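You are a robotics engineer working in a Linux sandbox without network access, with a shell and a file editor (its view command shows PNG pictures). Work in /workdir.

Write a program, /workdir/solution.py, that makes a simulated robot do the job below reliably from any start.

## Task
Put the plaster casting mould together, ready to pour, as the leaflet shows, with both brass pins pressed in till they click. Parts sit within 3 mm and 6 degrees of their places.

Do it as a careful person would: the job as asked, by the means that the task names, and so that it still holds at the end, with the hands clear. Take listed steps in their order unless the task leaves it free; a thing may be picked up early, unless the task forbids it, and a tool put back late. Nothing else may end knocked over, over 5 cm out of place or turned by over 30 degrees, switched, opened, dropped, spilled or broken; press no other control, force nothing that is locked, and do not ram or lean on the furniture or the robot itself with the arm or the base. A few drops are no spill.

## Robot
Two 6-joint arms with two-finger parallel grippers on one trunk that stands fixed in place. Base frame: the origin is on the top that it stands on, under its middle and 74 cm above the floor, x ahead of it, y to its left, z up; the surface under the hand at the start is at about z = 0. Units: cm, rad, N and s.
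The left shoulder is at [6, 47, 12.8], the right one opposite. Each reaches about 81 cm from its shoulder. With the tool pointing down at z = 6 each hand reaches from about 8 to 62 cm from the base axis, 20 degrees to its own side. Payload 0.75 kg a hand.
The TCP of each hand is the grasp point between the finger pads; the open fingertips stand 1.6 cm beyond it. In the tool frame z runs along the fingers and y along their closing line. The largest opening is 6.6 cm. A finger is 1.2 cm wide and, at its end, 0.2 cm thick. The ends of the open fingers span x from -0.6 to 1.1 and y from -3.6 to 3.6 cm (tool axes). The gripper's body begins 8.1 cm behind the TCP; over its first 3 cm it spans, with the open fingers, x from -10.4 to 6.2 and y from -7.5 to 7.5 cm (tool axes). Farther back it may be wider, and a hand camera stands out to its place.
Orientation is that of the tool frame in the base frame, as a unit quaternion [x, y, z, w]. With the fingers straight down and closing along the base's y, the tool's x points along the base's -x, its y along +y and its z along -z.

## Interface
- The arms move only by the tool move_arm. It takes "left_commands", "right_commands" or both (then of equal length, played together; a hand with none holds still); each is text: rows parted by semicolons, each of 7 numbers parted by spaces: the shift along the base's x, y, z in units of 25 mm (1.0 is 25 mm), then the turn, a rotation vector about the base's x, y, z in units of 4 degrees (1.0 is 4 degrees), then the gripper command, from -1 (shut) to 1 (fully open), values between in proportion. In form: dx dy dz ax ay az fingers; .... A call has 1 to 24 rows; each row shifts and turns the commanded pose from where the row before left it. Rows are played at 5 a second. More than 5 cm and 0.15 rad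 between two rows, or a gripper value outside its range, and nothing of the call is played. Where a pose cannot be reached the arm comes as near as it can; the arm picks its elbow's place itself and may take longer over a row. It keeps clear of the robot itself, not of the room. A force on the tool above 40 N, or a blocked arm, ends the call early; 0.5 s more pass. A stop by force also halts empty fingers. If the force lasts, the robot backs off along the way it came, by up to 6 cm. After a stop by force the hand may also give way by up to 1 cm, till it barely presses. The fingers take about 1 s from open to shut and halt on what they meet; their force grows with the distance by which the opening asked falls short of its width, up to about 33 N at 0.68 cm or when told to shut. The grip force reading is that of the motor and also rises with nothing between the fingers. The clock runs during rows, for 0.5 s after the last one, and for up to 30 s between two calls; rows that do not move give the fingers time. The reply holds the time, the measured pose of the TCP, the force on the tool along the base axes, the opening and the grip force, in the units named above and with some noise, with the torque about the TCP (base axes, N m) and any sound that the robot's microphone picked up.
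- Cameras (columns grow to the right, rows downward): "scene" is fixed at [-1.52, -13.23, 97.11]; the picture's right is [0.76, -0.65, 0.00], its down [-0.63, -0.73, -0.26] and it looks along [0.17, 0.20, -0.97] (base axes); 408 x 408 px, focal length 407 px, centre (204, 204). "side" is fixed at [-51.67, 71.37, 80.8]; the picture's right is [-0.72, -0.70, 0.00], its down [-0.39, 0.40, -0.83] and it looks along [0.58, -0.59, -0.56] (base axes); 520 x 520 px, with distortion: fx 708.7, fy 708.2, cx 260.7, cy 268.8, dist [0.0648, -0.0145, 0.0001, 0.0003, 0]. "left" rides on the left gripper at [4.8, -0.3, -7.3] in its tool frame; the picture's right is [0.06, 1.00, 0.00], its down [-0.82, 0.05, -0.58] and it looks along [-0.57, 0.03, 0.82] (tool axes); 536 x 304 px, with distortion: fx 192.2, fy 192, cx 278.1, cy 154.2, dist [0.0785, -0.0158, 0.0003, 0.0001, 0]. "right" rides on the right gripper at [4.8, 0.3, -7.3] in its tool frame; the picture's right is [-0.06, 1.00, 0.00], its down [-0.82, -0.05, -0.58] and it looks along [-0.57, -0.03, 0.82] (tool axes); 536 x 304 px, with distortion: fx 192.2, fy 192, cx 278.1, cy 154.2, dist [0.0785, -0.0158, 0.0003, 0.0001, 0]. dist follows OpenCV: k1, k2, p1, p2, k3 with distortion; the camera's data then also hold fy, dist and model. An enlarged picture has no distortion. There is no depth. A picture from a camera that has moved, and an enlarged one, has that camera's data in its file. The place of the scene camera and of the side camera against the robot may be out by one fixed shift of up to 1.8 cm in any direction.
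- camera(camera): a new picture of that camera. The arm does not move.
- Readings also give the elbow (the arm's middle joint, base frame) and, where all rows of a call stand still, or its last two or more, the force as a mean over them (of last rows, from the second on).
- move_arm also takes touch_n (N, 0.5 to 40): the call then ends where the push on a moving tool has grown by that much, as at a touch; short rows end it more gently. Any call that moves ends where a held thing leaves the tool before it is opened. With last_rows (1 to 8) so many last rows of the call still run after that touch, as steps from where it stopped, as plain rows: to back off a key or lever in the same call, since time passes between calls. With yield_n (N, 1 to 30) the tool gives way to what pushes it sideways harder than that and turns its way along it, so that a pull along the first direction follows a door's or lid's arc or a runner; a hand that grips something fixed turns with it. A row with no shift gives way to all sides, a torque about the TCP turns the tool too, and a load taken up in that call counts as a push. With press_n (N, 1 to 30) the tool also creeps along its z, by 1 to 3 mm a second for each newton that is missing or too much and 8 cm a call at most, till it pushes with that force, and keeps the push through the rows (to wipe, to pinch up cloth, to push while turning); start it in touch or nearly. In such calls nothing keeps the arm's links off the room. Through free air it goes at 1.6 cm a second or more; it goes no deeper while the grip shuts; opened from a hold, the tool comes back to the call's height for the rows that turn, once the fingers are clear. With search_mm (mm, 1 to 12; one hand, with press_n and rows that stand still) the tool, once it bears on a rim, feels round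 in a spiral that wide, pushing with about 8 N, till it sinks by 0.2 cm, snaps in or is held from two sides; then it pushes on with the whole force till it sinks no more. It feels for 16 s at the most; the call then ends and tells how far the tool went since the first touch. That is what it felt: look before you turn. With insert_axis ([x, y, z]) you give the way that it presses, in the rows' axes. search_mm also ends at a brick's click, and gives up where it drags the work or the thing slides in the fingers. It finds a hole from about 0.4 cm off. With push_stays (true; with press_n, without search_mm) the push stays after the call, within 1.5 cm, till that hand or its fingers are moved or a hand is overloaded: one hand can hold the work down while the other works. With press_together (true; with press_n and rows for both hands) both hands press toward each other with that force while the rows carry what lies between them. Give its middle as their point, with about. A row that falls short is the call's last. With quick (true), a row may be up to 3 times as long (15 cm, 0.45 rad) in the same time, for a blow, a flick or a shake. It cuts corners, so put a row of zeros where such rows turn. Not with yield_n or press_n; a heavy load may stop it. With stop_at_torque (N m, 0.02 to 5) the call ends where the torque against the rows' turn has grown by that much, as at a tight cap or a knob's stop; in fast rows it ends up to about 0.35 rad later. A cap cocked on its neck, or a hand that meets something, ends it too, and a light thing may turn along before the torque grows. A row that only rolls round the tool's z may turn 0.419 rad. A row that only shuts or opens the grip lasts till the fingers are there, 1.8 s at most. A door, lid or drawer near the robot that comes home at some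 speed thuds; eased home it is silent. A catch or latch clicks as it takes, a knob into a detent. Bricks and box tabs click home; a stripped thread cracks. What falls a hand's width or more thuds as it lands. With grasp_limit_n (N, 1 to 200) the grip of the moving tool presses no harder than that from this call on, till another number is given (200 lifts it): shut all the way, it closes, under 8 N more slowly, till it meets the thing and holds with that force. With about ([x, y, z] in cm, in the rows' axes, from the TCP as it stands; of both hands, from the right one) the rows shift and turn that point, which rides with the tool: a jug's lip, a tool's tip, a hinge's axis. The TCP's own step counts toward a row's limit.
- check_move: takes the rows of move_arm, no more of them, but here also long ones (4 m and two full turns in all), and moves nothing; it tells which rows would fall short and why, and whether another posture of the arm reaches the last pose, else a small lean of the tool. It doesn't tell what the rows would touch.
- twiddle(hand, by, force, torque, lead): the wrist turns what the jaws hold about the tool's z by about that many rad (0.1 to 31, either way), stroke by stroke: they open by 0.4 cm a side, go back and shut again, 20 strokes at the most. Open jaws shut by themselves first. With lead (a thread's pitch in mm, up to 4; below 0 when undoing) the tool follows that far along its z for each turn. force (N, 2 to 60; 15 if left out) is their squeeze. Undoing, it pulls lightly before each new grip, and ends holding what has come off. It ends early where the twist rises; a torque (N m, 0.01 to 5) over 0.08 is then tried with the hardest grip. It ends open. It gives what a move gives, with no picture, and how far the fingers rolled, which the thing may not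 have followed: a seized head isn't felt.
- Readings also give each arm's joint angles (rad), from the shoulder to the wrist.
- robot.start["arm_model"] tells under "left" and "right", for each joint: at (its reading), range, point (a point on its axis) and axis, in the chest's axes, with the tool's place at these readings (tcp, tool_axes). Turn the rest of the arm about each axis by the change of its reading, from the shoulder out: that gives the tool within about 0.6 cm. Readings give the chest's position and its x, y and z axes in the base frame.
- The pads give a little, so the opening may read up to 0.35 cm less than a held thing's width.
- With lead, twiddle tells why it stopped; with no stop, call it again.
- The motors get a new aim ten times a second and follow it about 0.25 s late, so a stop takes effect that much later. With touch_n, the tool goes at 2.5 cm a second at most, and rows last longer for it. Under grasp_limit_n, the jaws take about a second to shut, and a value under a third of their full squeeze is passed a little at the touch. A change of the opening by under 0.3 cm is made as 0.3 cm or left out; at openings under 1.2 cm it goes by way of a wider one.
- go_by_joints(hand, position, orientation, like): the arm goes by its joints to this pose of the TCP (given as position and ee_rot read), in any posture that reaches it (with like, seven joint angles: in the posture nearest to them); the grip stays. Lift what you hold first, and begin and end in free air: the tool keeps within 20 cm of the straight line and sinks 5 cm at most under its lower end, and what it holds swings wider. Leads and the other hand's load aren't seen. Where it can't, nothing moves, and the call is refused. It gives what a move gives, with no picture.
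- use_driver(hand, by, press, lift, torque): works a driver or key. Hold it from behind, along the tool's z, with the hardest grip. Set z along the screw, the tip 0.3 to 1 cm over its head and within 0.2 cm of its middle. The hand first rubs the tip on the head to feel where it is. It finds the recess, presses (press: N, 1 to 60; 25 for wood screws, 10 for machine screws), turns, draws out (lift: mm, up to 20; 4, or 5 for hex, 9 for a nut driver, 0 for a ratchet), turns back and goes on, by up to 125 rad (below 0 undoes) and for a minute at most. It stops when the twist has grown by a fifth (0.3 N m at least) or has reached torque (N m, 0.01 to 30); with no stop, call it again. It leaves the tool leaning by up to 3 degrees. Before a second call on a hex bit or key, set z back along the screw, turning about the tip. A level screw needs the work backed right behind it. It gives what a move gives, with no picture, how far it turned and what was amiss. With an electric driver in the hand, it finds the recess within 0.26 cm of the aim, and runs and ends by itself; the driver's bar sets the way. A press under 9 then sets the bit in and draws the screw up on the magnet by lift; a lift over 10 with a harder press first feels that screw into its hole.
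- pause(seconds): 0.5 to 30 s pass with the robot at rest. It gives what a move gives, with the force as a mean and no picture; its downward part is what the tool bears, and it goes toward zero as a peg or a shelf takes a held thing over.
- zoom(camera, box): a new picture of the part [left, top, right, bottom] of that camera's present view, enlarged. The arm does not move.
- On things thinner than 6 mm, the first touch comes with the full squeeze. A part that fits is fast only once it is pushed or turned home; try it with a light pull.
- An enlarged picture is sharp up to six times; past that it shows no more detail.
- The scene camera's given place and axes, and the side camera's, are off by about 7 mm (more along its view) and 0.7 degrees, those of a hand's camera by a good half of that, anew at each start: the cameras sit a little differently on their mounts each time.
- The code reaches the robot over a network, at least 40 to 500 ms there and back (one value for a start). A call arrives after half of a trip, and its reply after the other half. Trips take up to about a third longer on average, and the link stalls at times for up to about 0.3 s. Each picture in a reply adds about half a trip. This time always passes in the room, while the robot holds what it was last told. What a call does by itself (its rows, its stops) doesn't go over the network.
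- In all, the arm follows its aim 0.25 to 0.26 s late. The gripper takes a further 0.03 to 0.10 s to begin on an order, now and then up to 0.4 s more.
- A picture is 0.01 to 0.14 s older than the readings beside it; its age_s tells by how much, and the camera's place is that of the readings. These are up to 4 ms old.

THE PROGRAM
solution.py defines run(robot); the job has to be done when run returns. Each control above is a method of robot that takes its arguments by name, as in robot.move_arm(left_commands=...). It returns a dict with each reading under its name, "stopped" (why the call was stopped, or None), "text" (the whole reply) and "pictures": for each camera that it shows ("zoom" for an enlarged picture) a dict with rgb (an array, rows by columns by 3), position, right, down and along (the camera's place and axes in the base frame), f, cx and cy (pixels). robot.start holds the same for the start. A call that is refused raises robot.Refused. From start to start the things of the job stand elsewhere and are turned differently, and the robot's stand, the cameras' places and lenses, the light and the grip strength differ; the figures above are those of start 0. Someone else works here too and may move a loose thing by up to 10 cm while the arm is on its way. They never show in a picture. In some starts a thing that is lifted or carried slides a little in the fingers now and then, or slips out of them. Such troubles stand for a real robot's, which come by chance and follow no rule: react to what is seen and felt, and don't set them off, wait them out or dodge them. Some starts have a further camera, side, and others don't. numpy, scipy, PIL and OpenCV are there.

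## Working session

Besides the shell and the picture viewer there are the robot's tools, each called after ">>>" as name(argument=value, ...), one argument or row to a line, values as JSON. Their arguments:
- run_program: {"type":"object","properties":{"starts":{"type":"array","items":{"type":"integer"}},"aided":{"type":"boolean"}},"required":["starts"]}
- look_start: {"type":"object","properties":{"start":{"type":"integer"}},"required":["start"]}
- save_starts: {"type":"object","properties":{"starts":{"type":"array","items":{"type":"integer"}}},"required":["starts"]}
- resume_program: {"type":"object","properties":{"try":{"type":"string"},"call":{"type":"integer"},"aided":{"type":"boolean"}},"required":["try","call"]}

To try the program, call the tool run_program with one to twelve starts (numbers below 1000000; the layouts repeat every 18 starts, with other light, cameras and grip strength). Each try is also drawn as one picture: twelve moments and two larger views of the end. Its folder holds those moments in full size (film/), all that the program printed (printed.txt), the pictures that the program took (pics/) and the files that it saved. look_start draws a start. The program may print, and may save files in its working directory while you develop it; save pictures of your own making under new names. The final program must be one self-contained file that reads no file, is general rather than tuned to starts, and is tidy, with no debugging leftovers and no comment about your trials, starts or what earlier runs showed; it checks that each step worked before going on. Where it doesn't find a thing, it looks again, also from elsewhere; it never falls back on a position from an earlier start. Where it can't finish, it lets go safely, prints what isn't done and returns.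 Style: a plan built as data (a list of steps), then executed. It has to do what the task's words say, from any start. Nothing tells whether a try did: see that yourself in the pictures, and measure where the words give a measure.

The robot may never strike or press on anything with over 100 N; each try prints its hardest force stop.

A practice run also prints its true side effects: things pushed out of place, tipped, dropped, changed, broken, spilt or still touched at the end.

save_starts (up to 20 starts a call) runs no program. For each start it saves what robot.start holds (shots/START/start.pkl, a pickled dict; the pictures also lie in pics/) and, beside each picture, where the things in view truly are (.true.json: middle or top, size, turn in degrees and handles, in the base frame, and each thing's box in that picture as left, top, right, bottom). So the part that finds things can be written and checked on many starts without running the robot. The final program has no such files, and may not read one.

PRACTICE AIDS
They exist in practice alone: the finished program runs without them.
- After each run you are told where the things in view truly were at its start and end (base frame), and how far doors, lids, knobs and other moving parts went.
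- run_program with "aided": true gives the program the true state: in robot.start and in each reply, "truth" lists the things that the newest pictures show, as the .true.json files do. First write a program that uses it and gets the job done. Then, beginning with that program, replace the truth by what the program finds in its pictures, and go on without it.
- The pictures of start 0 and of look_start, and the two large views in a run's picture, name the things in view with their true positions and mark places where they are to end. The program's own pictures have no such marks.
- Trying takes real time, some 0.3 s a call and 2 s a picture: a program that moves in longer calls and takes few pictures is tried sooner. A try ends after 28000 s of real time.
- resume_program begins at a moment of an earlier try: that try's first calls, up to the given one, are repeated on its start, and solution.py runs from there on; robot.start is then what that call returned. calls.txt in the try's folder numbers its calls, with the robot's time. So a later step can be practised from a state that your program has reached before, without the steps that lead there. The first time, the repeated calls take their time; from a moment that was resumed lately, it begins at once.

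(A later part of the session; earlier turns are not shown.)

```bash
cd /workdir; ls; wc -l src/*.py; cat src/10_geometry.py src/20_parts.py
```

```text
dev.py
ex1.py
ex2.py
ex3.py
ex4.py
ex5.py
exlib.py
geo.py
geo2.py
geo3.py
geo4.py
geo5.py
kin.py
mk.sh
p2.sh
pics
runs
shots
solution.py
src
start0
sub.py
t1.py
t10.py
t11.py
t2.py
t3.py
t4.py
t5.py
t6.py
t7.py
t8.py
t9.py
w
  196 src/10_geometry.py
  146 src/20_parts.py
  321 src/30_vision.py
  249 src/40_arm.py
  315 src/50_world.py
 1227 total
import itertools
from dataclasses import dataclass, field

import cv2
import numpy as np
from scipy.spatial import ConvexHull
from scipy.spatial.transform import Rotation

cv2.setNumThreads(1)


# ------------------------------------------------------------------ frames

X, Y, Z = np.eye(3)
DEG = np.pi / 180


def unit(v):
    v = np.asarray(v, float)
    return v / np.maximum(np.linalg.norm(v, axis=-1, keepdims=True), 1e-12)


def frame(rot=None, at=(0, 0, 0)):
    """A 4 x 4 pose from a rotation matrix and a position."""
    pose = np.eye(4)
    if rot is not None:
        pose[:3, :3] = rot
    pose[:3, 3] = at
    return pose


def shift(*v):
    return frame(at=np.ravel(v))


def turn(rotvec, about=(0, 0, 0)):
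    """The rigid motion that turns by a rotation vector about a point."""
    rot = cv2.Rodrigues(np.array(rotvec, float))[0]
    return frame(rot, np.asarray(about) - rot @ about)


def inverse(pose):
    rot = np.swapaxes(pose[..., :3, :3], -1, -2)
    out = np.array(pose)
    out[..., :3, :3] = rot
    out[..., :3, 3] = -(rot @ pose[..., :3, 3:])[..., 0]
    return out


def moved(pose, points):
    """Points carried by one pose, or by each of a stack of poses."""
    points = np.asarray(points, float)
    if pose.ndim == 2:
        return points @ pose[:3, :3].T + pose[:3, 3]
    return points @ np.swapaxes(pose[..., :3, :3], -1, -2) + pose[..., None, :3, 3]


def rotvec_of(pose):
    return Rotation.from_matrix(pose[..., :3, :3]).as_rotvec()


def angle_between(a, b):
    return np.arccos(np.clip(np.sum(unit(a) * unit(b), -1), -1, 1))


def swing(a, b):
    """The smallest rotation vector that takes direction a to direction b."""
    axis = np.cross(a, b)
    if np.linalg.norm(axis) < 1e-9:
        axis = np.cross(a, X if abs(unit(a)[0]) < 0.9 else Y)
    return unit(axis) * angle_between(a, b)


def gap(a, b):
    """Distance and angle between two poses."""
    return np.linalg.norm(a[:3, 3] - b[:3, 3]), np.linalg.norm(rotvec_of(inverse(a) @ b))


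def blend(a, b, share):
    pose = turn(share * rotvec_of(b @ inverse(a)), a[:3, 3]) @ a
    pose[:3, 3] += share * (b[:3, 3] - a[:3, 3])
    return pose


def grid(*axes):
    return np.stack(np.meshgrid(*axes, indexing="ij"), -1).reshape(-1, len(axes))


# ------------------------------------------------------------------ shapes

def box(x, y, z):
    return grid(x, y, z).astype(float)


def prism(outline, z):
    return np.array([(*p, h) for p in outline for h in z], float)


def ring(radius, z, centre=(0, 0), sides=32, arc=(0, 2 * np.pi)):
    a = np.linspace(*arc, sides + 1)
    return np.c_[centre[0] + radius * np.cos(a), centre[1] + radius * np.sin(a), np.full(sides + 1, z)]


def lathe(profile, **how):
    return np.vstack([ring(radius, z, **how) for radius, z in profile])


def along_line(a, b, step):
    n = max(1, round(np.linalg.norm(b - a) / step))
    return a + np.outer((np.arange(n) + 0.5) / n, b - a)


class Shape:
    """A union of convex solids, with sample points on the edges that a camera can see.

    `lines` are further edges (rims of holes), each a polyline with the normal of the face
    that it lies in; `hollow` tells which edge points of the solids are cut away.
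    """

    def __init__(self, solids, lines=(), hollow=None, step=0.3):
        hulls = [ConvexHull(np.unique(np.round(s, 6), axis=0)) for s in solids]
        self.solids = [h.points[h.vertices] for h in hulls]
        self.planes = [h.equations[np.unique(np.round(h.equations, 4) + 0.0, axis=0, return_index=True)[1]]
                       for h in hulls]
        self.corners = np.vstack(self.solids)
        self.centre = (self.corners.min(0) + self.corners.max(0)) / 2
        self.radius = np.linalg.norm(self.corners - self.centre, axis=1).max()
        rows = np.vstack([self._edge_samples(hull, k, step) for k, hull in enumerate(hulls)])
        if hollow:
            rows = rows[~hollow(rows[:, :3])]
        for line, normal in lines:
            for a, b in zip(line[:-1], line[1:]):
                rows = np.vstack([rows, self._samples(a, b, normal, normal, True, step)])
        self.points, self.tangents, self.left, self.right = np.split(rows[:, :12], 4, axis=1)
        self.sharp, self.lengths = rows[:, 12] > 0, rows[:, 13]
        dice = np.random.default_rng(0)
        shares = np.array([h.volume for h in hulls]) / sum(h.volume for h in hulls)
        self.inner = np.vstack([dice.dirichlet(np.full(len(s), 3 / len(s)), int(60 * share) + 1) @ s
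                                for s, share in zip(self.solids, shares)])
        cloud = dice.uniform(self.corners.min(0) - 1, self.corners.max(0) + 1, (4000, 3))
        self.outer = cloud[np.abs(self.distance(cloud) - 0.5) < 0.2][:200]

    @staticmethod
    def _samples(a, b, left, right, sharp, step):
        points = along_line(a, b, step)
        rest = np.r_[unit(b - a), left, right, sharp, np.linalg.norm(b - a) / len(points)]
        return np.c_[points, np.tile(rest, (len(points), 1))]

    def _edge_samples(self, hull, index, step):
        rows = []
        for i, j in ((i, j) for i, near in enumerate(hull.neighbors) for j in near if j > i):
            left, right = hull.equations[[i, j], :3]
            if left @ right < 0.9999:
                a, b = hull.points[np.intersect1d(hull.simplices[i], hull.simplices[j])]
                rows.append(self._samples(a, b, left, right, left @ right < 0.93, step))
        rows = np.vstack(rows)
        others = self.planes[:index] + self.planes[index + 1:]
        if not others:
            return rows
        points, left, right = rows[:, :3], rows[:, 6:9].copy(), rows[:, 9:12].copy()
        faces = []
        for own, other in ((left, right), (right, left)):
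            outward = unit(other - own * np.sum(own * other, 1, keepdims=True)) * 0.03
            bare = self.distance(points - outward + 0.003 * own, others) > 0
            crease = self.distance(points + outward + 0.003 * own, others) < 0
            flush = self.distance(points + outward - 0.003 * own, others) < 0
            faces.append((bare, bare & (crease | ~flush)))
        (bare_left, edge_left), (bare_right, edge_right) = faces
        rows[~bare_left, 6:9], rows[~bare_right, 9:12] = right[~bare_left], left[~bare_right]
        return rows[edge_left | edge_right]

    def distance(self, points, planes=None):
        """Signed distance to the surface (a lower bound outside), in the shape's own frame."""
        return np.min([(p[:, :3] @ points.T + p[:, 3:]).max(0) for p in planes or self.planes], axis=0)

    def hides(self, eye, points, slack=0.05, grow=0.0):
        """Which points lie behind the shape for an eye, both in the shape's own frame."""
        rays = points - eye
        end = 1 - slack / np.linalg.norm(rays, axis=1)
        hidden = np.zeros(len(points), bool)
        for planes in self.planes:
            rate = planes[:, :3] @ rays.T
            with np.errstate(divide="ignore", invalid="ignore"):
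                t = (grow - 0.004 - planes[:, :3] @ eye - planes[:, 3])[:, None] / rate
            enter = np.where(rate < 0, t, 0).max(0)
            hidden |= (enter < np.where(rate >= 0, t, np.inf).min(0)) & (enter < end)
        return hidden

    def visible(self, eye):
        """Indices of the edge samples that an eye sees."""
        rays = eye - self.points
        left, right = np.sum(self.left * rays, 1) > 0, np.sum(self.right * rays, 1) > 0
        index = np.flatnonzero(np.where(self.sharp, left | right, left != right))
        if len(self.planes) > 1:
            index = index[~self.hides(eye, self.points[index])]
        return index


# ------------------------------------------------------------------ the gripper

TIP = np.array([0.33, 0.0, 1.6])
WIDEST = 6.6
BLADE = np.vstack([box((-0.17, 0.83), (0, 0.1), (1.6,)), box((-1.84, 1.91), (0.43, 2.19), (-3.5,))])
KNUCKLE = np.vstack([BLADE[4:], box((-2.9, 3.0), (0.5, 2.65), (-4.5, -5.6)), box((-2.2, 2.2), (0.5, 2.6), (-7,))])
SIDES = (1, -1)
FINGERS = [Shape([BLADE * (1, side, 1), KNUCKLE * (1, side, 1)]) for side in SIDES]
BLADES = [Shape([BLADE * (1, side, 1)], step=0.2,
                hollow=lambda p: (p[:, 2] < -2.6) | ((p[:, 0] > 0.9) & (np.abs(p[:, 1]) < 0.4))) for side in SIDES]
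PALM = Shape([box((-2.4, 2.4), (-7.5, 7.5), (-9.8, -7)), box((-3.5, 2.5), (-3.3, 3.3), (-23, -9.8)),
              box((-11.7, -3.5), (-2.6, 2.6), (-13.8, -9.2)), box((2.4, 6.3), (-1.3, 1.3), (-9, -7))], step=3)
LINK = Shape([box((-3, 3), (-3.8, 3.8), (-3, 32))], step=3)


def finger_points():
    """Points over the skin of one finger, at an opening of zero."""
    rows = []
    for z in (1.6, 0.9, 0.1, -0.9, -2.1, -3.5):
        low_in, low_out, high_in, high_out = BLADE[:4] + (BLADE[4:] - BLADE[:4]) * (1.6 - z) / 5.1
        rows += [low_in, low_out, high_in, high_out, (low_out + high_out) / 2, (low_in + high_in) / 2]
    return np.vstack([rows, grid((-2.9, 0, 3.0), (0.5, 2.65), (-5,))])


FINGER_POINTS = finger_points()
PALM_BALLS = np.array([(x, y, -8.4, 1.6) for x in (-1.1, 1.1) for y in (-6.2, -3.1, 0, 3.1, 6.2)] + [
    (5.1, 0, -8, 1.4), (-9.2, -0.8, -11.4, 2.6), (-9.2, 0.8, -11.4, 2.6), (-5.3, 0, -12, 2.4),
    (0, 0, -12, 3.2), (0, 0, -16, 3.4), (0, 0, -20, 4.2)])


# ------------------------------------------------------------------ the things of the job

@dataclass
class Grasp:
    """The tool's pose in the part's frame, the width between the pads, and how much worse than the best it is."""
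    pose: np.ndarray
    width: float
    cost: float

    @property
    def opening(self):
        return min(self.width + 1.2, WIDEST)


@dataclass(eq=False)
class Kind:
    name: str
    shape: Shape
    tint: tuple                 # ranges of log(red / green) and log(green / blue), against the foot's white
    tint_weight: float
    detail: float               # pixels to the centimetre that a search needs
    rests: list                 # the ways it lies: its own direction that points down, and the headings that differ
    twins: tuple = (np.eye(4),)
    is_round: bool = False
    grasps: list = field(default_factory=list)
    squeeze: float = 200

    @property
    def tilt(self):
        """How far from level it may be found: only the parts to be picked up lie about anyhow."""
        return 0.15 if self.grasps else 0.012


def pinches(spot, closing, width, leans, depth, cost=0.0, ahead=-Z):
    """Grasps that shut on a spot, the fingers pointing along `ahead` turned about the closing line."""
    grasps = []
    for lean, side in itertools.product(leans, SIDES):
        along = turn(closing * lean * DEG)[:3, :3] @ ahead
        rot = np.c_[np.cross(side * closing, along), side * closing, along]
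        beyond = depth(lean * DEG) if callable(depth) else depth
        grasps.append(Grasp(frame(rot, spot + beyond * along - rot @ TIP), width, cost + (lean / 90) ** 2))
    return grasps


def pin_depth(lean):
    """How far the fingertips can pass the axis of a lying pin and stay clear of the table."""
    return (0.48 - 0.5 * np.cos(lean)) / max(np.sin(lean), 0.2) if lean > 0.3 else 0.2


def half_shape():
    cavity = np.array([(1.8, 0), (2.5, 1.6), (2.6, 3.0), (2.0, 4.8), (1.1, 6.2), (1.1, 10.2)])
    arc = dict(sides=16, arc=(-np.pi / 2, np.pi / 2))
    body = prism([(0, -4), (2.6, -4), (4, -2.6), (4, 2.6), (2.6, 4), (0, 4)], (0, 6.2))
    neck = box((0, 2.6), (-2.6, 2.6), (6.2, 9.55))
    spigot = lathe([(1.7, 9.55), (1.7, 10.2)], **arc)
    lug = box((4, 7), (-1.6, 1.6), (0, 1.6))
    flange = np.vstack([box((0, 1.1), (4, 6.15), (0, 4.6)), box((0, 0.9), (4, 6.15), (5,))])
    lines = [(np.insert(cavity * (side, 1), 0, 0, axis=1), -X) for side in SIDES]
    lines += [(ring(1.1, 10.2, **arc), Z), (ring(0.7, 1.6, (PIN_SPACING, 0), sides=16), Z)]
    return Shape([body, neck, spigot, lug, flange, flange * (1, -1, 1)], lines, step=0.35,
                 hollow=lambda p: np.hypot(p[:, 0], p[:, 1]) < np.interp(p[:, 2], *cavity.T[::-1]) - 0.01)


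PIN_SPACING, FOOT_TOP, BOARD_TOP = 5.4, 2.8, 1.2
HALF_TURN = turn(Z * np.pi)
ALL_ROUND, HALF_ROUND, NO_HEADING = 2 * np.pi, np.pi, 0.0
PLASTER = ((-0.04, 0.05), (-0.05, 0.13))

FOOT = Kind("foot", Shape([box((-7.8, 7.8), (-6.6, 6.6), (0, FOOT_TOP))],
                          [(ring(0.64, FOOT_TOP, (side * PIN_SPACING, 0), sides=16), Z) for side in SIDES]
                          + [(ring(1.72, FOOT_TOP), Z)], step=0.4),
            PLASTER, 0.0, 3.0, [(-Z, HALF_ROUND)])

BOARD = Kind("board", Shape([box((-34, 34), (-13, 13), (0, BOARD_TOP)), box((-9, 1), (7.9, 11.1), (BOARD_TOP, 2.6)),
                             box((6.3, 10.7), (6.3, 10.7), (BOARD_TOP, 3.8))],
                            [(ring(0.66, 2.6, (x, 9.5), sides=12), Z) for x in (-7, -1)]
                            + [(ring(1.08, 3.8, (8.5, 8.5), sides=12), Z)], step=0.8),
             PLASTER, 0.0, 2.0, [(-Z, ALL_ROUND)])

LEAFLET = Kind("leaflet", Shape([[(x, y, z) for x in (-20.8, 20.8)
                                  for y, z in ((-9.65, 0.45), (-9.35, 0.25), (5.4, 26.25), (5.7, 26.05))]], step=1.2),
               ((-0.03, 0.04), (-0.05, 0.04)), 1.0, 1.2, [(-Z, ALL_ROUND)])

PIN = Kind("pin", Shape([lathe([(0.45, 0), (0.6, 0.15), (0.6, 3.85), (0.45, 4)], sides=24)], step=0.15),
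           ((0.03, 0.3), (0.42, 1.5)), 1.0, 8.0, [(X, HALF_ROUND), (-Z, NO_HEADING)],
           twins=(np.eye(4), turn(Y * np.pi, 2 * Z)), is_round=True,
           grasps=pinches(2.9 * Z, Y, 1.2, (0, 20, 30, 38, 45, 52, 60, 70), pin_depth)
           + pinches(2.9 * Z, Y, 1.2, (90,), pin_depth, 2.0) + pinches(2 * Z, Y, 1.2, (60, 90), pin_depth, 2.0))

HALF = Kind("half", half_shape(), PLASTER, 0.4, 4.0,
            [(-Z, ALL_ROUND), (-X, ALL_ROUND), ((0.87, 0, 0.48), ALL_ROUND), ((0.6, 0.78, 0.15), ALL_ROUND),
             ((0.6, -0.78, 0.15), ALL_ROUND)],
            grasps=pinches(np.array([1.3, 0, 7.7]), Y, 5.2, range(-60, 61, 10), 0.7)
            + [grasp for side in SIDES for grasp in pinches(np.array([0.55, side * 5.1, 3.8]), X, 1.1,
                                                            side * np.array([-75, -60, -45, -30]), 0.4, 4.0)])

CLAMP = Kind("clamp", Shape([box((-1.55, 1.55), (-0.9, 0.9), (3.25, 4))]
                            + [box((side * 1.55, side * 1.2), (-0.9, 0.9), (0, 3.25)) for side in SIDES], step=0.2),
             ((-0.55, -0.12), (-0.8, -0.18)), 1.0, 7.0,
             [(-Z, HALF_ROUND), (X, ALL_ROUND), (Y, ALL_ROUND), (Z, HALF_ROUND)], twins=(np.eye(4), HALF_TURN),
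             grasps=pinches(3.1 * Z, X, 3.1, (0, 15, 23, 30, 45, 60, 75, 90, -23, -45), 0.4)
             + pinches(3.4 * Z, X, 3.1, (0, 20, 25, 30, 35), 0.15, 0.7)
             + pinches(3.6 * Z, Y, 1.8, (0, 15, 30, 45, 60, 75, 90), 0.6, 0.5)
             + pinches(2 * Z, X, 3.1, (120, 135), 0.4, 2.0))

COLLAR = Kind("collar", Shape([lathe([(2.7, 0), (2.7, 3.2)])], [(ring(1.1, 3.2), Z)]),
              ((0.0, 0.08), (0.03, 0.15)), 0.2, 5.0, [(-Z, NO_HEADING), (X, HALF_ROUND)], is_round=True,
              grasps=pinches(1.7 * Z, Y, 5.4, (0, 15, 30, 45, 60), 0.7))

FUNNEL = Kind("funnel", Shape([lathe([(0.9, 0), (0.9, 1.8)], sides=24), lathe([(1.4, 1.8), (2.72, 3.4), (2.75, 4.75)])],
                              step=0.2),
              ((0.55, 3.0), (-0.3, 0.5)), 1.0, 5.0,
              [(-Z, NO_HEADING), ((0.88, 0, -0.47), ALL_ROUND), (X, ALL_ROUND), (Z, NO_HEADING)], is_round=True,
              grasps=pinches(4.0 * Z, Y, 5.45, range(-60, 61, 15), 0.6))
```

```bash
cd /workdir; cat src/30_vision.py
```

```text
# ------------------------------------------------------------------ pictures

OPPONENT = np.array([[1 / 3, 1 / 3, 1 / 3], [1.0, -1.0, 0.0], [0.5, 0.5, -1.0]], np.float32)


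class View:
    """A pinhole picture with its camera's pose (x right, y down, z along the view)."""

    def __init__(self, rgb, pose, f, centre, white=None):
        self.rgb, self.pose, self.f, self.centre, self.white = rgb, pose, f, np.array(centre, float), white
        self.size = np.array(rgb.shape[1::-1])
        self._maps = {}

    @classmethod
    def of(cls, picture):
        rot = Rotation.from_matrix(np.c_[picture["right"], picture["down"], picture["along"]]).as_matrix()
        rgb, f, centre = picture["rgb"], picture["f"], (picture["cx"] - 0.5, picture["cy"] - 0.5)
        view = cls(rgb, frame(rot, picture["position"]), f, centre)
        if "dist" not in picture:
            return view
        lens = np.array([[f, 0, centre[0]], [0, picture["fy"], centre[1]], [0, 0, 1]])
        ideal = np.array([[f, 0, centre[0]], [0, f, centre[1]], [0, 0, 1]])
        dist = np.array(picture["dist"], float)
        maps = cv2.initUndistortRectifyMap(lens, dist, None, ideal, tuple(view.size), cv2.CV_32FC1)
        view.rgb = cv2.remap(rgb, *maps, cv2.INTER_LINEAR, borderMode=cv2.BORDER_REPLICATE)
        corners = cv2.undistortPoints(np.array([[(0.0, 0.0)], [view.size]]), lens, dist, P=ideal)
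        return view.cut(*corners[:, 0])

    @property
    def eye(self):
        return self.pose[:3, 3]

    def project(self, points):
        local = moved(inverse(self.pose), points)
        return self.centre + self.f * local[..., :2] / np.maximum(local[..., 2:], 0.1)

    def contains(self, pixels, margin=2):
        return np.all((pixels >= margin) & (pixels <= self.size - 1 - margin), -1)

    def on_level(self, pixels, z):
        """Where the rays through pixels meet the level plane at height z."""
        offsets = (np.asarray(pixels, float) - self.centre) / self.f
        rays = offsets @ self.pose[:3, :2].T + self.pose[:3, 2]
        return self.eye + rays * (z - self.eye[2]) / np.minimum(rays[..., 2:], -1e-3)

    def pixels_per_cm(self, point):
        return self.f / max((point - self.eye) @ self.pose[:3, 2], 1.0)

    def cut(self, low, high, scale=1.0):
        """A part of the picture, resampled."""
        low = np.clip(np.floor(low), 0, self.size - 8).astype(int)
        high = np.clip(np.ceil(high), low + 8, self.size).astype(int)
        rgb = cv2.resize(self.rgb[low[1]:high[1], low[0]:high[0]], None, fx=scale, fy=scale,
                         interpolation=cv2.INTER_AREA if scale < 1 else cv2.INTER_CUBIC)
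        return View(rgb, self.pose, self.f * scale, (self.centre - low + 0.5) * scale - 0.5, self.white)

    def patch(self, point, reach, detail):
        """The picture round a point, `detail` pixels to the centimetre, and its share that lies in this picture."""
        scale, half = detail / self.pixels_per_cm(point), int(reach * detail)
        source = self.cut(self.project(point) - half / scale, self.project(point) + half / scale, scale)
        corner = np.round(source.project(point)) - half
        slid = np.c_[np.eye(2), -corner]
        rgb = cv2.warpAffine(source.rgb, slid, (2 * half, 2 * half), borderMode=cv2.BORDER_REPLICATE)
        inside = cv2.warpAffine(np.ones(source.rgb.shape[:2], np.float32), slid, (2 * half, 2 * half))
        return View(rgb, self.pose, source.f, source.centre - corner, self.white), inside

    def paste(self, other):
        """Lay another picture from the same camera into this one."""
        scale = self.f / other.f
        cv2.warpAffine(other.rgb, np.c_[scale * np.eye(2), self.centre - scale * other.centre], tuple(self.size),
                       self.rgb, cv2.INTER_LINEAR, cv2.BORDER_TRANSPARENT)

    def likeness(self, tint):
        """For each pixel, how well its colour lies in a range of tints."""
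        if tint not in self._maps:
            logs = np.log((cv2.GaussianBlur(self.rgb.astype(np.float32), (0, 0), 0.8) + 3) / (self.white + 3))
            excess = 0
            for value, (low, high) in zip((logs[..., 0] - logs[..., 1], logs[..., 1] - logs[..., 2]), tint):
                excess += ((value - np.clip(value, low, high)) / min(0.25 * (high - low), 0.08)) ** 2
            self._maps[tint] = np.exp(-excess).astype(np.float32)
        return self._maps[tint]

    def slopes(self, blur):
        """Colour gradients along the columns and the rows, in contrast of a step edge."""
        if blur not in self._maps:
            image = cv2.transform(self.rgb.astype(np.float32), OPPONENT)
            light = cv2.blur(image[..., 0], (41, 41))[..., None] + 25
            image = cv2.GaussianBlur(image, (0, 0), blur)
            gain = 2.5 * np.hypot(blur, 1.0) / 8 / light
            self._maps[blur] = [cv2.Sobel(image, cv2.CV_32F, *d) * gain for d in ((1, 0), (0, 1))]
        return self._maps[blur]


def sample(image, pixels):
    pixels = pixels.astype(np.float32)
    return cv2.remap(image, pixels[..., 0], pixels[..., 1], cv2.INTER_LINEAR)


@dataclass
class Edges:
    """Edge samples of posed shapes as one view should show them."""
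    points: np.ndarray
    pixels: np.ndarray
    normals: np.ndarray
    weights: np.ndarray


def in_sight(view, points, screens):
    """Which points the picture shows, past screens that are each a (shape, pose, margin)."""
    keep = view.contains(view.project(points)) & ((points - view.eye) @ view.pose[:3, 2] > 1)
    for shape, pose, margin in screens:
        if not keep.any():
            break
        to_screen = inverse(pose)
        eye, local = moved(to_screen, view.eye), moved(to_screen, points[keep])
        if np.linalg.norm(np.cross(unit(local - eye), shape.centre - eye), axis=1).min() < shape.radius + margin:
            keep[keep] = ~shape.hides(eye, local, grow=margin)
    return keep


def expected_edges(view, items, screens=()):
    """The visible edge samples of items, each a (shape, pose), with screens in the way."""
    points, tangents, lengths = [], [], []
    for k, (shape, pose) in enumerate(items):
        index = shape.visible(moved(inverse(pose), view.eye))
        world = moved(pose, shape.points[index])
        keep = in_sight(view, world, [(*item, 0.0) for j, item in enumerate(items) if j != k] + list(screens))
        points.append(world[keep])
        tangents.append(shape.tangents[index[keep]] @ pose[:3, :3].T)
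        lengths.append(shape.lengths[index[keep]])
    points, tangents = np.vstack(points), np.vstack(tangents)
    pixels = view.project(points)
    run = (view.project(points + 0.01 * tangents) - pixels) * 100
    weights = np.minimum(np.linalg.norm(run, axis=1) * np.concatenate(lengths), 10.0)
    return Edges(points, pixels, unit(run)[:, ::-1] * (1, -1), weights)


def edge_strength(view, edges, reach, blur):
    """Contrast across each expected edge, at offsets of up to `reach` pixels along its normal."""
    offsets = np.linspace(-reach, reach, 2 * int(np.clip(np.ceil(reach / (0.6 * blur)), 2, 14)) + 1)
    spots = edges.pixels[:, None] + offsets[:, None] * edges.normals[:, None]
    gx, gy = (sample(g, spots) for g in view.slopes(blur))
    nx, ny = edges.normals.T[:, :, None, None]
    across, along = np.linalg.norm(gx * nx + gy * ny, axis=2), np.linalg.norm(gy * nx - gx * ny, axis=2)
    return offsets, across, along


def edge_peaks(view, edges, reach, blur):
    """Offsets and trust of the picture's edges near each expected edge."""
    offsets, across, along = edge_strength(view, edges, reach, blur)
    before, mid, after = across[:, :-2], across[:, 1:-1], across[:, 2:]
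    contrast = np.maximum(mid - 1.5 * along[:, 1:-1], 0)
    trust = ((mid > before) & (mid >= after)) * contrast ** 2 / (contrast ** 2 + 0.08 ** 2)
    between = 0.5 * (before - after) / np.minimum(before - 2 * mid + after, -1e-6)
    return offsets[1:-1] + np.clip(between, -0.5, 0.5) * (offsets[1] - offsets[0]), trust


def agreement(view, items, screens=(), within=1.5):
    """The share of the expected outline that the picture shows, and that outline's length."""
    edges = expected_edges(view, items, screens)
    if len(edges.points) < 5:
        return 0.0, 0.0
    found, trust = edge_peaks(view, edges, 2 * within + 1, 1.0)
    hits = np.max(trust * np.exp(-0.5 * (found / within) ** 2), axis=1)
    return np.average(hits, weights=edges.weights), edges.weights.sum()


def tint_spots(view, shape, pose, screens=()):
    """Pixels on a posed shape, and pixels close round it."""
    eye = moved(inverse(pose), view.eye)
    round_it = shape.outer[~shape.hides(eye, eye + 3 * (shape.outer - eye), grow=0.25)]
    spots = (moved(pose, local) for local in (shape.inner, round_it))
    return [view.project(points[in_sight(view, points, screens)]) for points in spots]


def quality(view, kind, pose, screens=()):
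    """How well the picture shows a thing at a pose, by edges and colour, and the share of it that is in sight."""
    within = np.clip(0.1 * view.pixels_per_cm(moved(pose, kind.shape.centre)), 1.0, 2.0)
    edge_score, length = agreement(view, [(kind.shape, pose)], screens, within)
    on, beside = tint_spots(view, kind.shape, pose, screens)
    seen = len(on) / len(kind.shape.inner)
    if length < 15 or not len(on):
        return 0.0, 0.0
    if view.white is None or not kind.tint_weight or not len(beside):
        return edge_score, seen
    fill, spill = (sample(view.likeness(kind.tint), spots[None]).mean() for spots in (on, beside))
    return (edge_score + kind.tint_weight * (fill - SPILL * spill)) / (1 + kind.tint_weight), seen


def twisted(twist, about):
    """The rigid motion of a shift and a turn about a point."""
    return shift(twist[:3]) @ turn(twist[3:], about)


def pixel_slopes(view, edges, about):
    """How far each edge sample moves along its normal for each part of a twist about a point."""
    local = moved(inverse(view.pose), edges.points)
    lean = np.sum(edges.normals * local[:, :2], 1) / local[:, 2]
    pull = np.c_[edges.normals, -lean] @ view.pose[:3, :3].T * (view.f / local[:, 2:])
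    return np.c_[pull, np.cross(edges.points - about, pull)]


def fit(views, items, doubt, about, screens=(), start=np.zeros(6), reach=10):
    """The twist about a point that lays the items' edges on those of the pictures, and its covariance.

    `doubt` is the covariance of the twist beforehand, and edges are sought within `reach` pixels of `start`.
    """
    basis = np.linalg.cholesky(doubt)
    state, normal = np.linalg.solve(basis, start), np.eye(6)
    for reach in [r for r in (12, 8, 5) if r <= reach] + [3.5, 2.5]:
        blur = 1.0 if reach < 6 else 1.5 if reach < 10 else 2.2
        motion = twisted(basis @ state, about)
        posed = [(shape, motion @ pose) for shape, pose in items]
        terms = [(pixel_slopes(view, edges, moved(motion, about)) @ basis, edges.weights / 12,
                  *edge_peaks(view, edges, reach + blur, blur))
                 for view in views for edges in [expected_edges(view, posed, screens)] if len(edges.points) > 3]
        if not terms:
            break
        slope, weights, found, trust = (np.concatenate(t) for t in zip(*terms))
        step = np.zeros(6)
        for width in reach * np.array([0.7, 0.55, 0.42, 0.33, 0.26, 0.26]):
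            near = trust * np.exp(-0.5 * ((found - (slope @ step)[:, None]) / width) ** 2)
            total = near.sum(1)
            target = np.sum(near * found, 1) / (total + 1e-9)
            weighted = slope.T * (weights * total / (total + 0.3) / max(0.5 * width, 0.5) ** 2)
            normal = weighted @ slope + np.eye(6)
            step = np.linalg.solve(normal, weighted @ target - state)
        state += step
    return basis @ state, basis @ np.linalg.inv(normal) @ basis.T


def spread(shifts, turns):
    """The covariance of a twist whose parts are independent."""
    return np.diag(np.r_[np.broadcast_to(shifts, 3), np.broadcast_to(turns, 3)] ** 2)


# ------------------------------------------------------------------ searching a picture

HEADINGS = 12
SPILL = 0.7


def heading_maps(view):
    """For each edge direction, how clearly the picture shows such an edge at each pixel."""
    gx, gy = view.slopes(1.0)
    xx, xy, yy = (np.einsum("ijk,ijk->ij", a, b) for a, b in ((gx, gx), (gx, gy), (gy, gy)))
    strength = np.hypot(xx - yy, 2 * xy) + 1e-9
    cos, sin, strength = (xx - yy) / strength, 2 * xy / strength, strength / (strength + 0.1 ** 2)
    angles = np.arange(HEADINGS, dtype=np.float32)[:, None, None] * np.float32(2 * np.pi / HEADINGS)
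    return strength * (np.maximum(cos * np.cos(angles) + sin * np.sin(angles), 0) ** 2 - 0.25) / np.float32(0.75)


def slide(maps, layers, pixels, reach):
    """The mean of the maps' layers over some pixels, for each shift of up to `reach` pixels."""
    windows = np.lib.stride_tricks.sliding_window_view(maps, (2 * reach + 1,) * 2, axis=(1, 2))
    col, row = np.clip(np.round(pixels).astype(int) - reach, 0, np.array(windows.shape[2:0:-1]) - 1).T
    return windows[layers, row, col].mean(0)


def slide_edges(maps, edges, reach, most=90):
    running = np.cumsum(edges.weights)
    pick = np.searchsorted(running, (np.arange(most) + 0.5) / most * running[-1])
    heading = np.round(np.arctan2(*edges.normals[pick].T[::-1]) * HEADINGS / np.pi).astype(int) % HEADINGS
    return slide(maps, heading, edges.pixels[pick], reach)


def resting_poses(kind, rests, step):
    """The poses in which a thing lies on the plane z = 0 with its middle over the origin."""
    for down, headings in rests:
        lying = turn(swing(np.array(down, float), -Z)) @ shift(-kind.shape.centre)
        lying[2, 3] -= moved(lying, kind.shape.corners)[:, 2].min()
        for heading in np.linspace(0, headings, max(1, round(headings / step)), endpoint=False):
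            yield turn(Z * heading) @ lying


def seek(view, kind, spot, reach, rests, places=3, poses=1):
    """Likely poses of a thing that lies within `reach` of a spot, each as a (score, pose)."""
    shape, radius = kind.shape, int(reach * kind.detail)
    patch, inside = view.patch(spot, reach + 2 * shape.radius + 1, kind.detail)
    weight = 0.0 if view.white is None else kind.tint_weight
    tint = (patch.likeness(kind.tint) * inside)[None] if weight else inside[None]
    if tint.sum() < 0.3 * (shape.radius * kind.detail) ** 2:
        return []
    maps = heading_maps(patch) * inside
    tried = [shift(spot) @ pose for pose in resting_poses(kind, rests, 4 / (shape.radius * kind.detail))]
    scores = []
    for pose in tried:
        score = slide_edges(maps, expected_edges(patch, [(shape, pose)]), radius)
        if weight:
            fill, spill = (slide(tint, 0, spots[::1 + len(spots) // 35], radius)
                           for spots in tint_spots(patch, shape, pose))
            score = (score + weight * (fill - SPILL * spill)) / (1 + weight)
        scores.append(score)
    scores, found = np.array(scores), []
    shifts = grid(*[np.arange(-radius, radius + 1)] * 2)[:, ::-1]
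    scores = scores.reshape(len(tried), -1)
    for _ in range(places):
        near = np.linalg.norm(shifts - shifts[scores.max(0).argmax()], axis=1) < 0.8 * shape.radius * kind.detail
        local = np.where(near, scores, -1)
        for k in np.argsort(-local.max(1))[:poses]:
            middle = moved(tried[k], shape.centre)
            there = patch.on_level(patch.project(middle) + shifts[local[k].argmax()], middle[2])
            found.append((local[k].max(), shift(there - middle) @ tried[k]))
        scores[:, near] = -1
    return found


def identify(views, kind, spot, reach, rests, screens):
    """The pose near a spot that the pictures bear out best, with its quality."""
    best, doubt = (0.0, None), spread(0.7, (kind.tilt, kind.tilt, 0.1))
    for view in views:
        for _, pose in seek(view, kind, spot, reach, rests, places=1, poses=6):
            about = moved(pose, kind.shape.centre)
            twist, _ = fit(views, [(kind.shape, pose)], doubt, about, screens, reach=8)
            pose = twisted(twist, about) @ pose
            scores, seen = np.array([quality(other, kind, pose, screens) for other in views]).T
            score = scores @ seen / max(seen.sum(), 0.35) - 0.1 * np.linalg.norm(twist[3:5])
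            best = max(best, (score, pose), key=lambda entry: entry[0])
    return best
```

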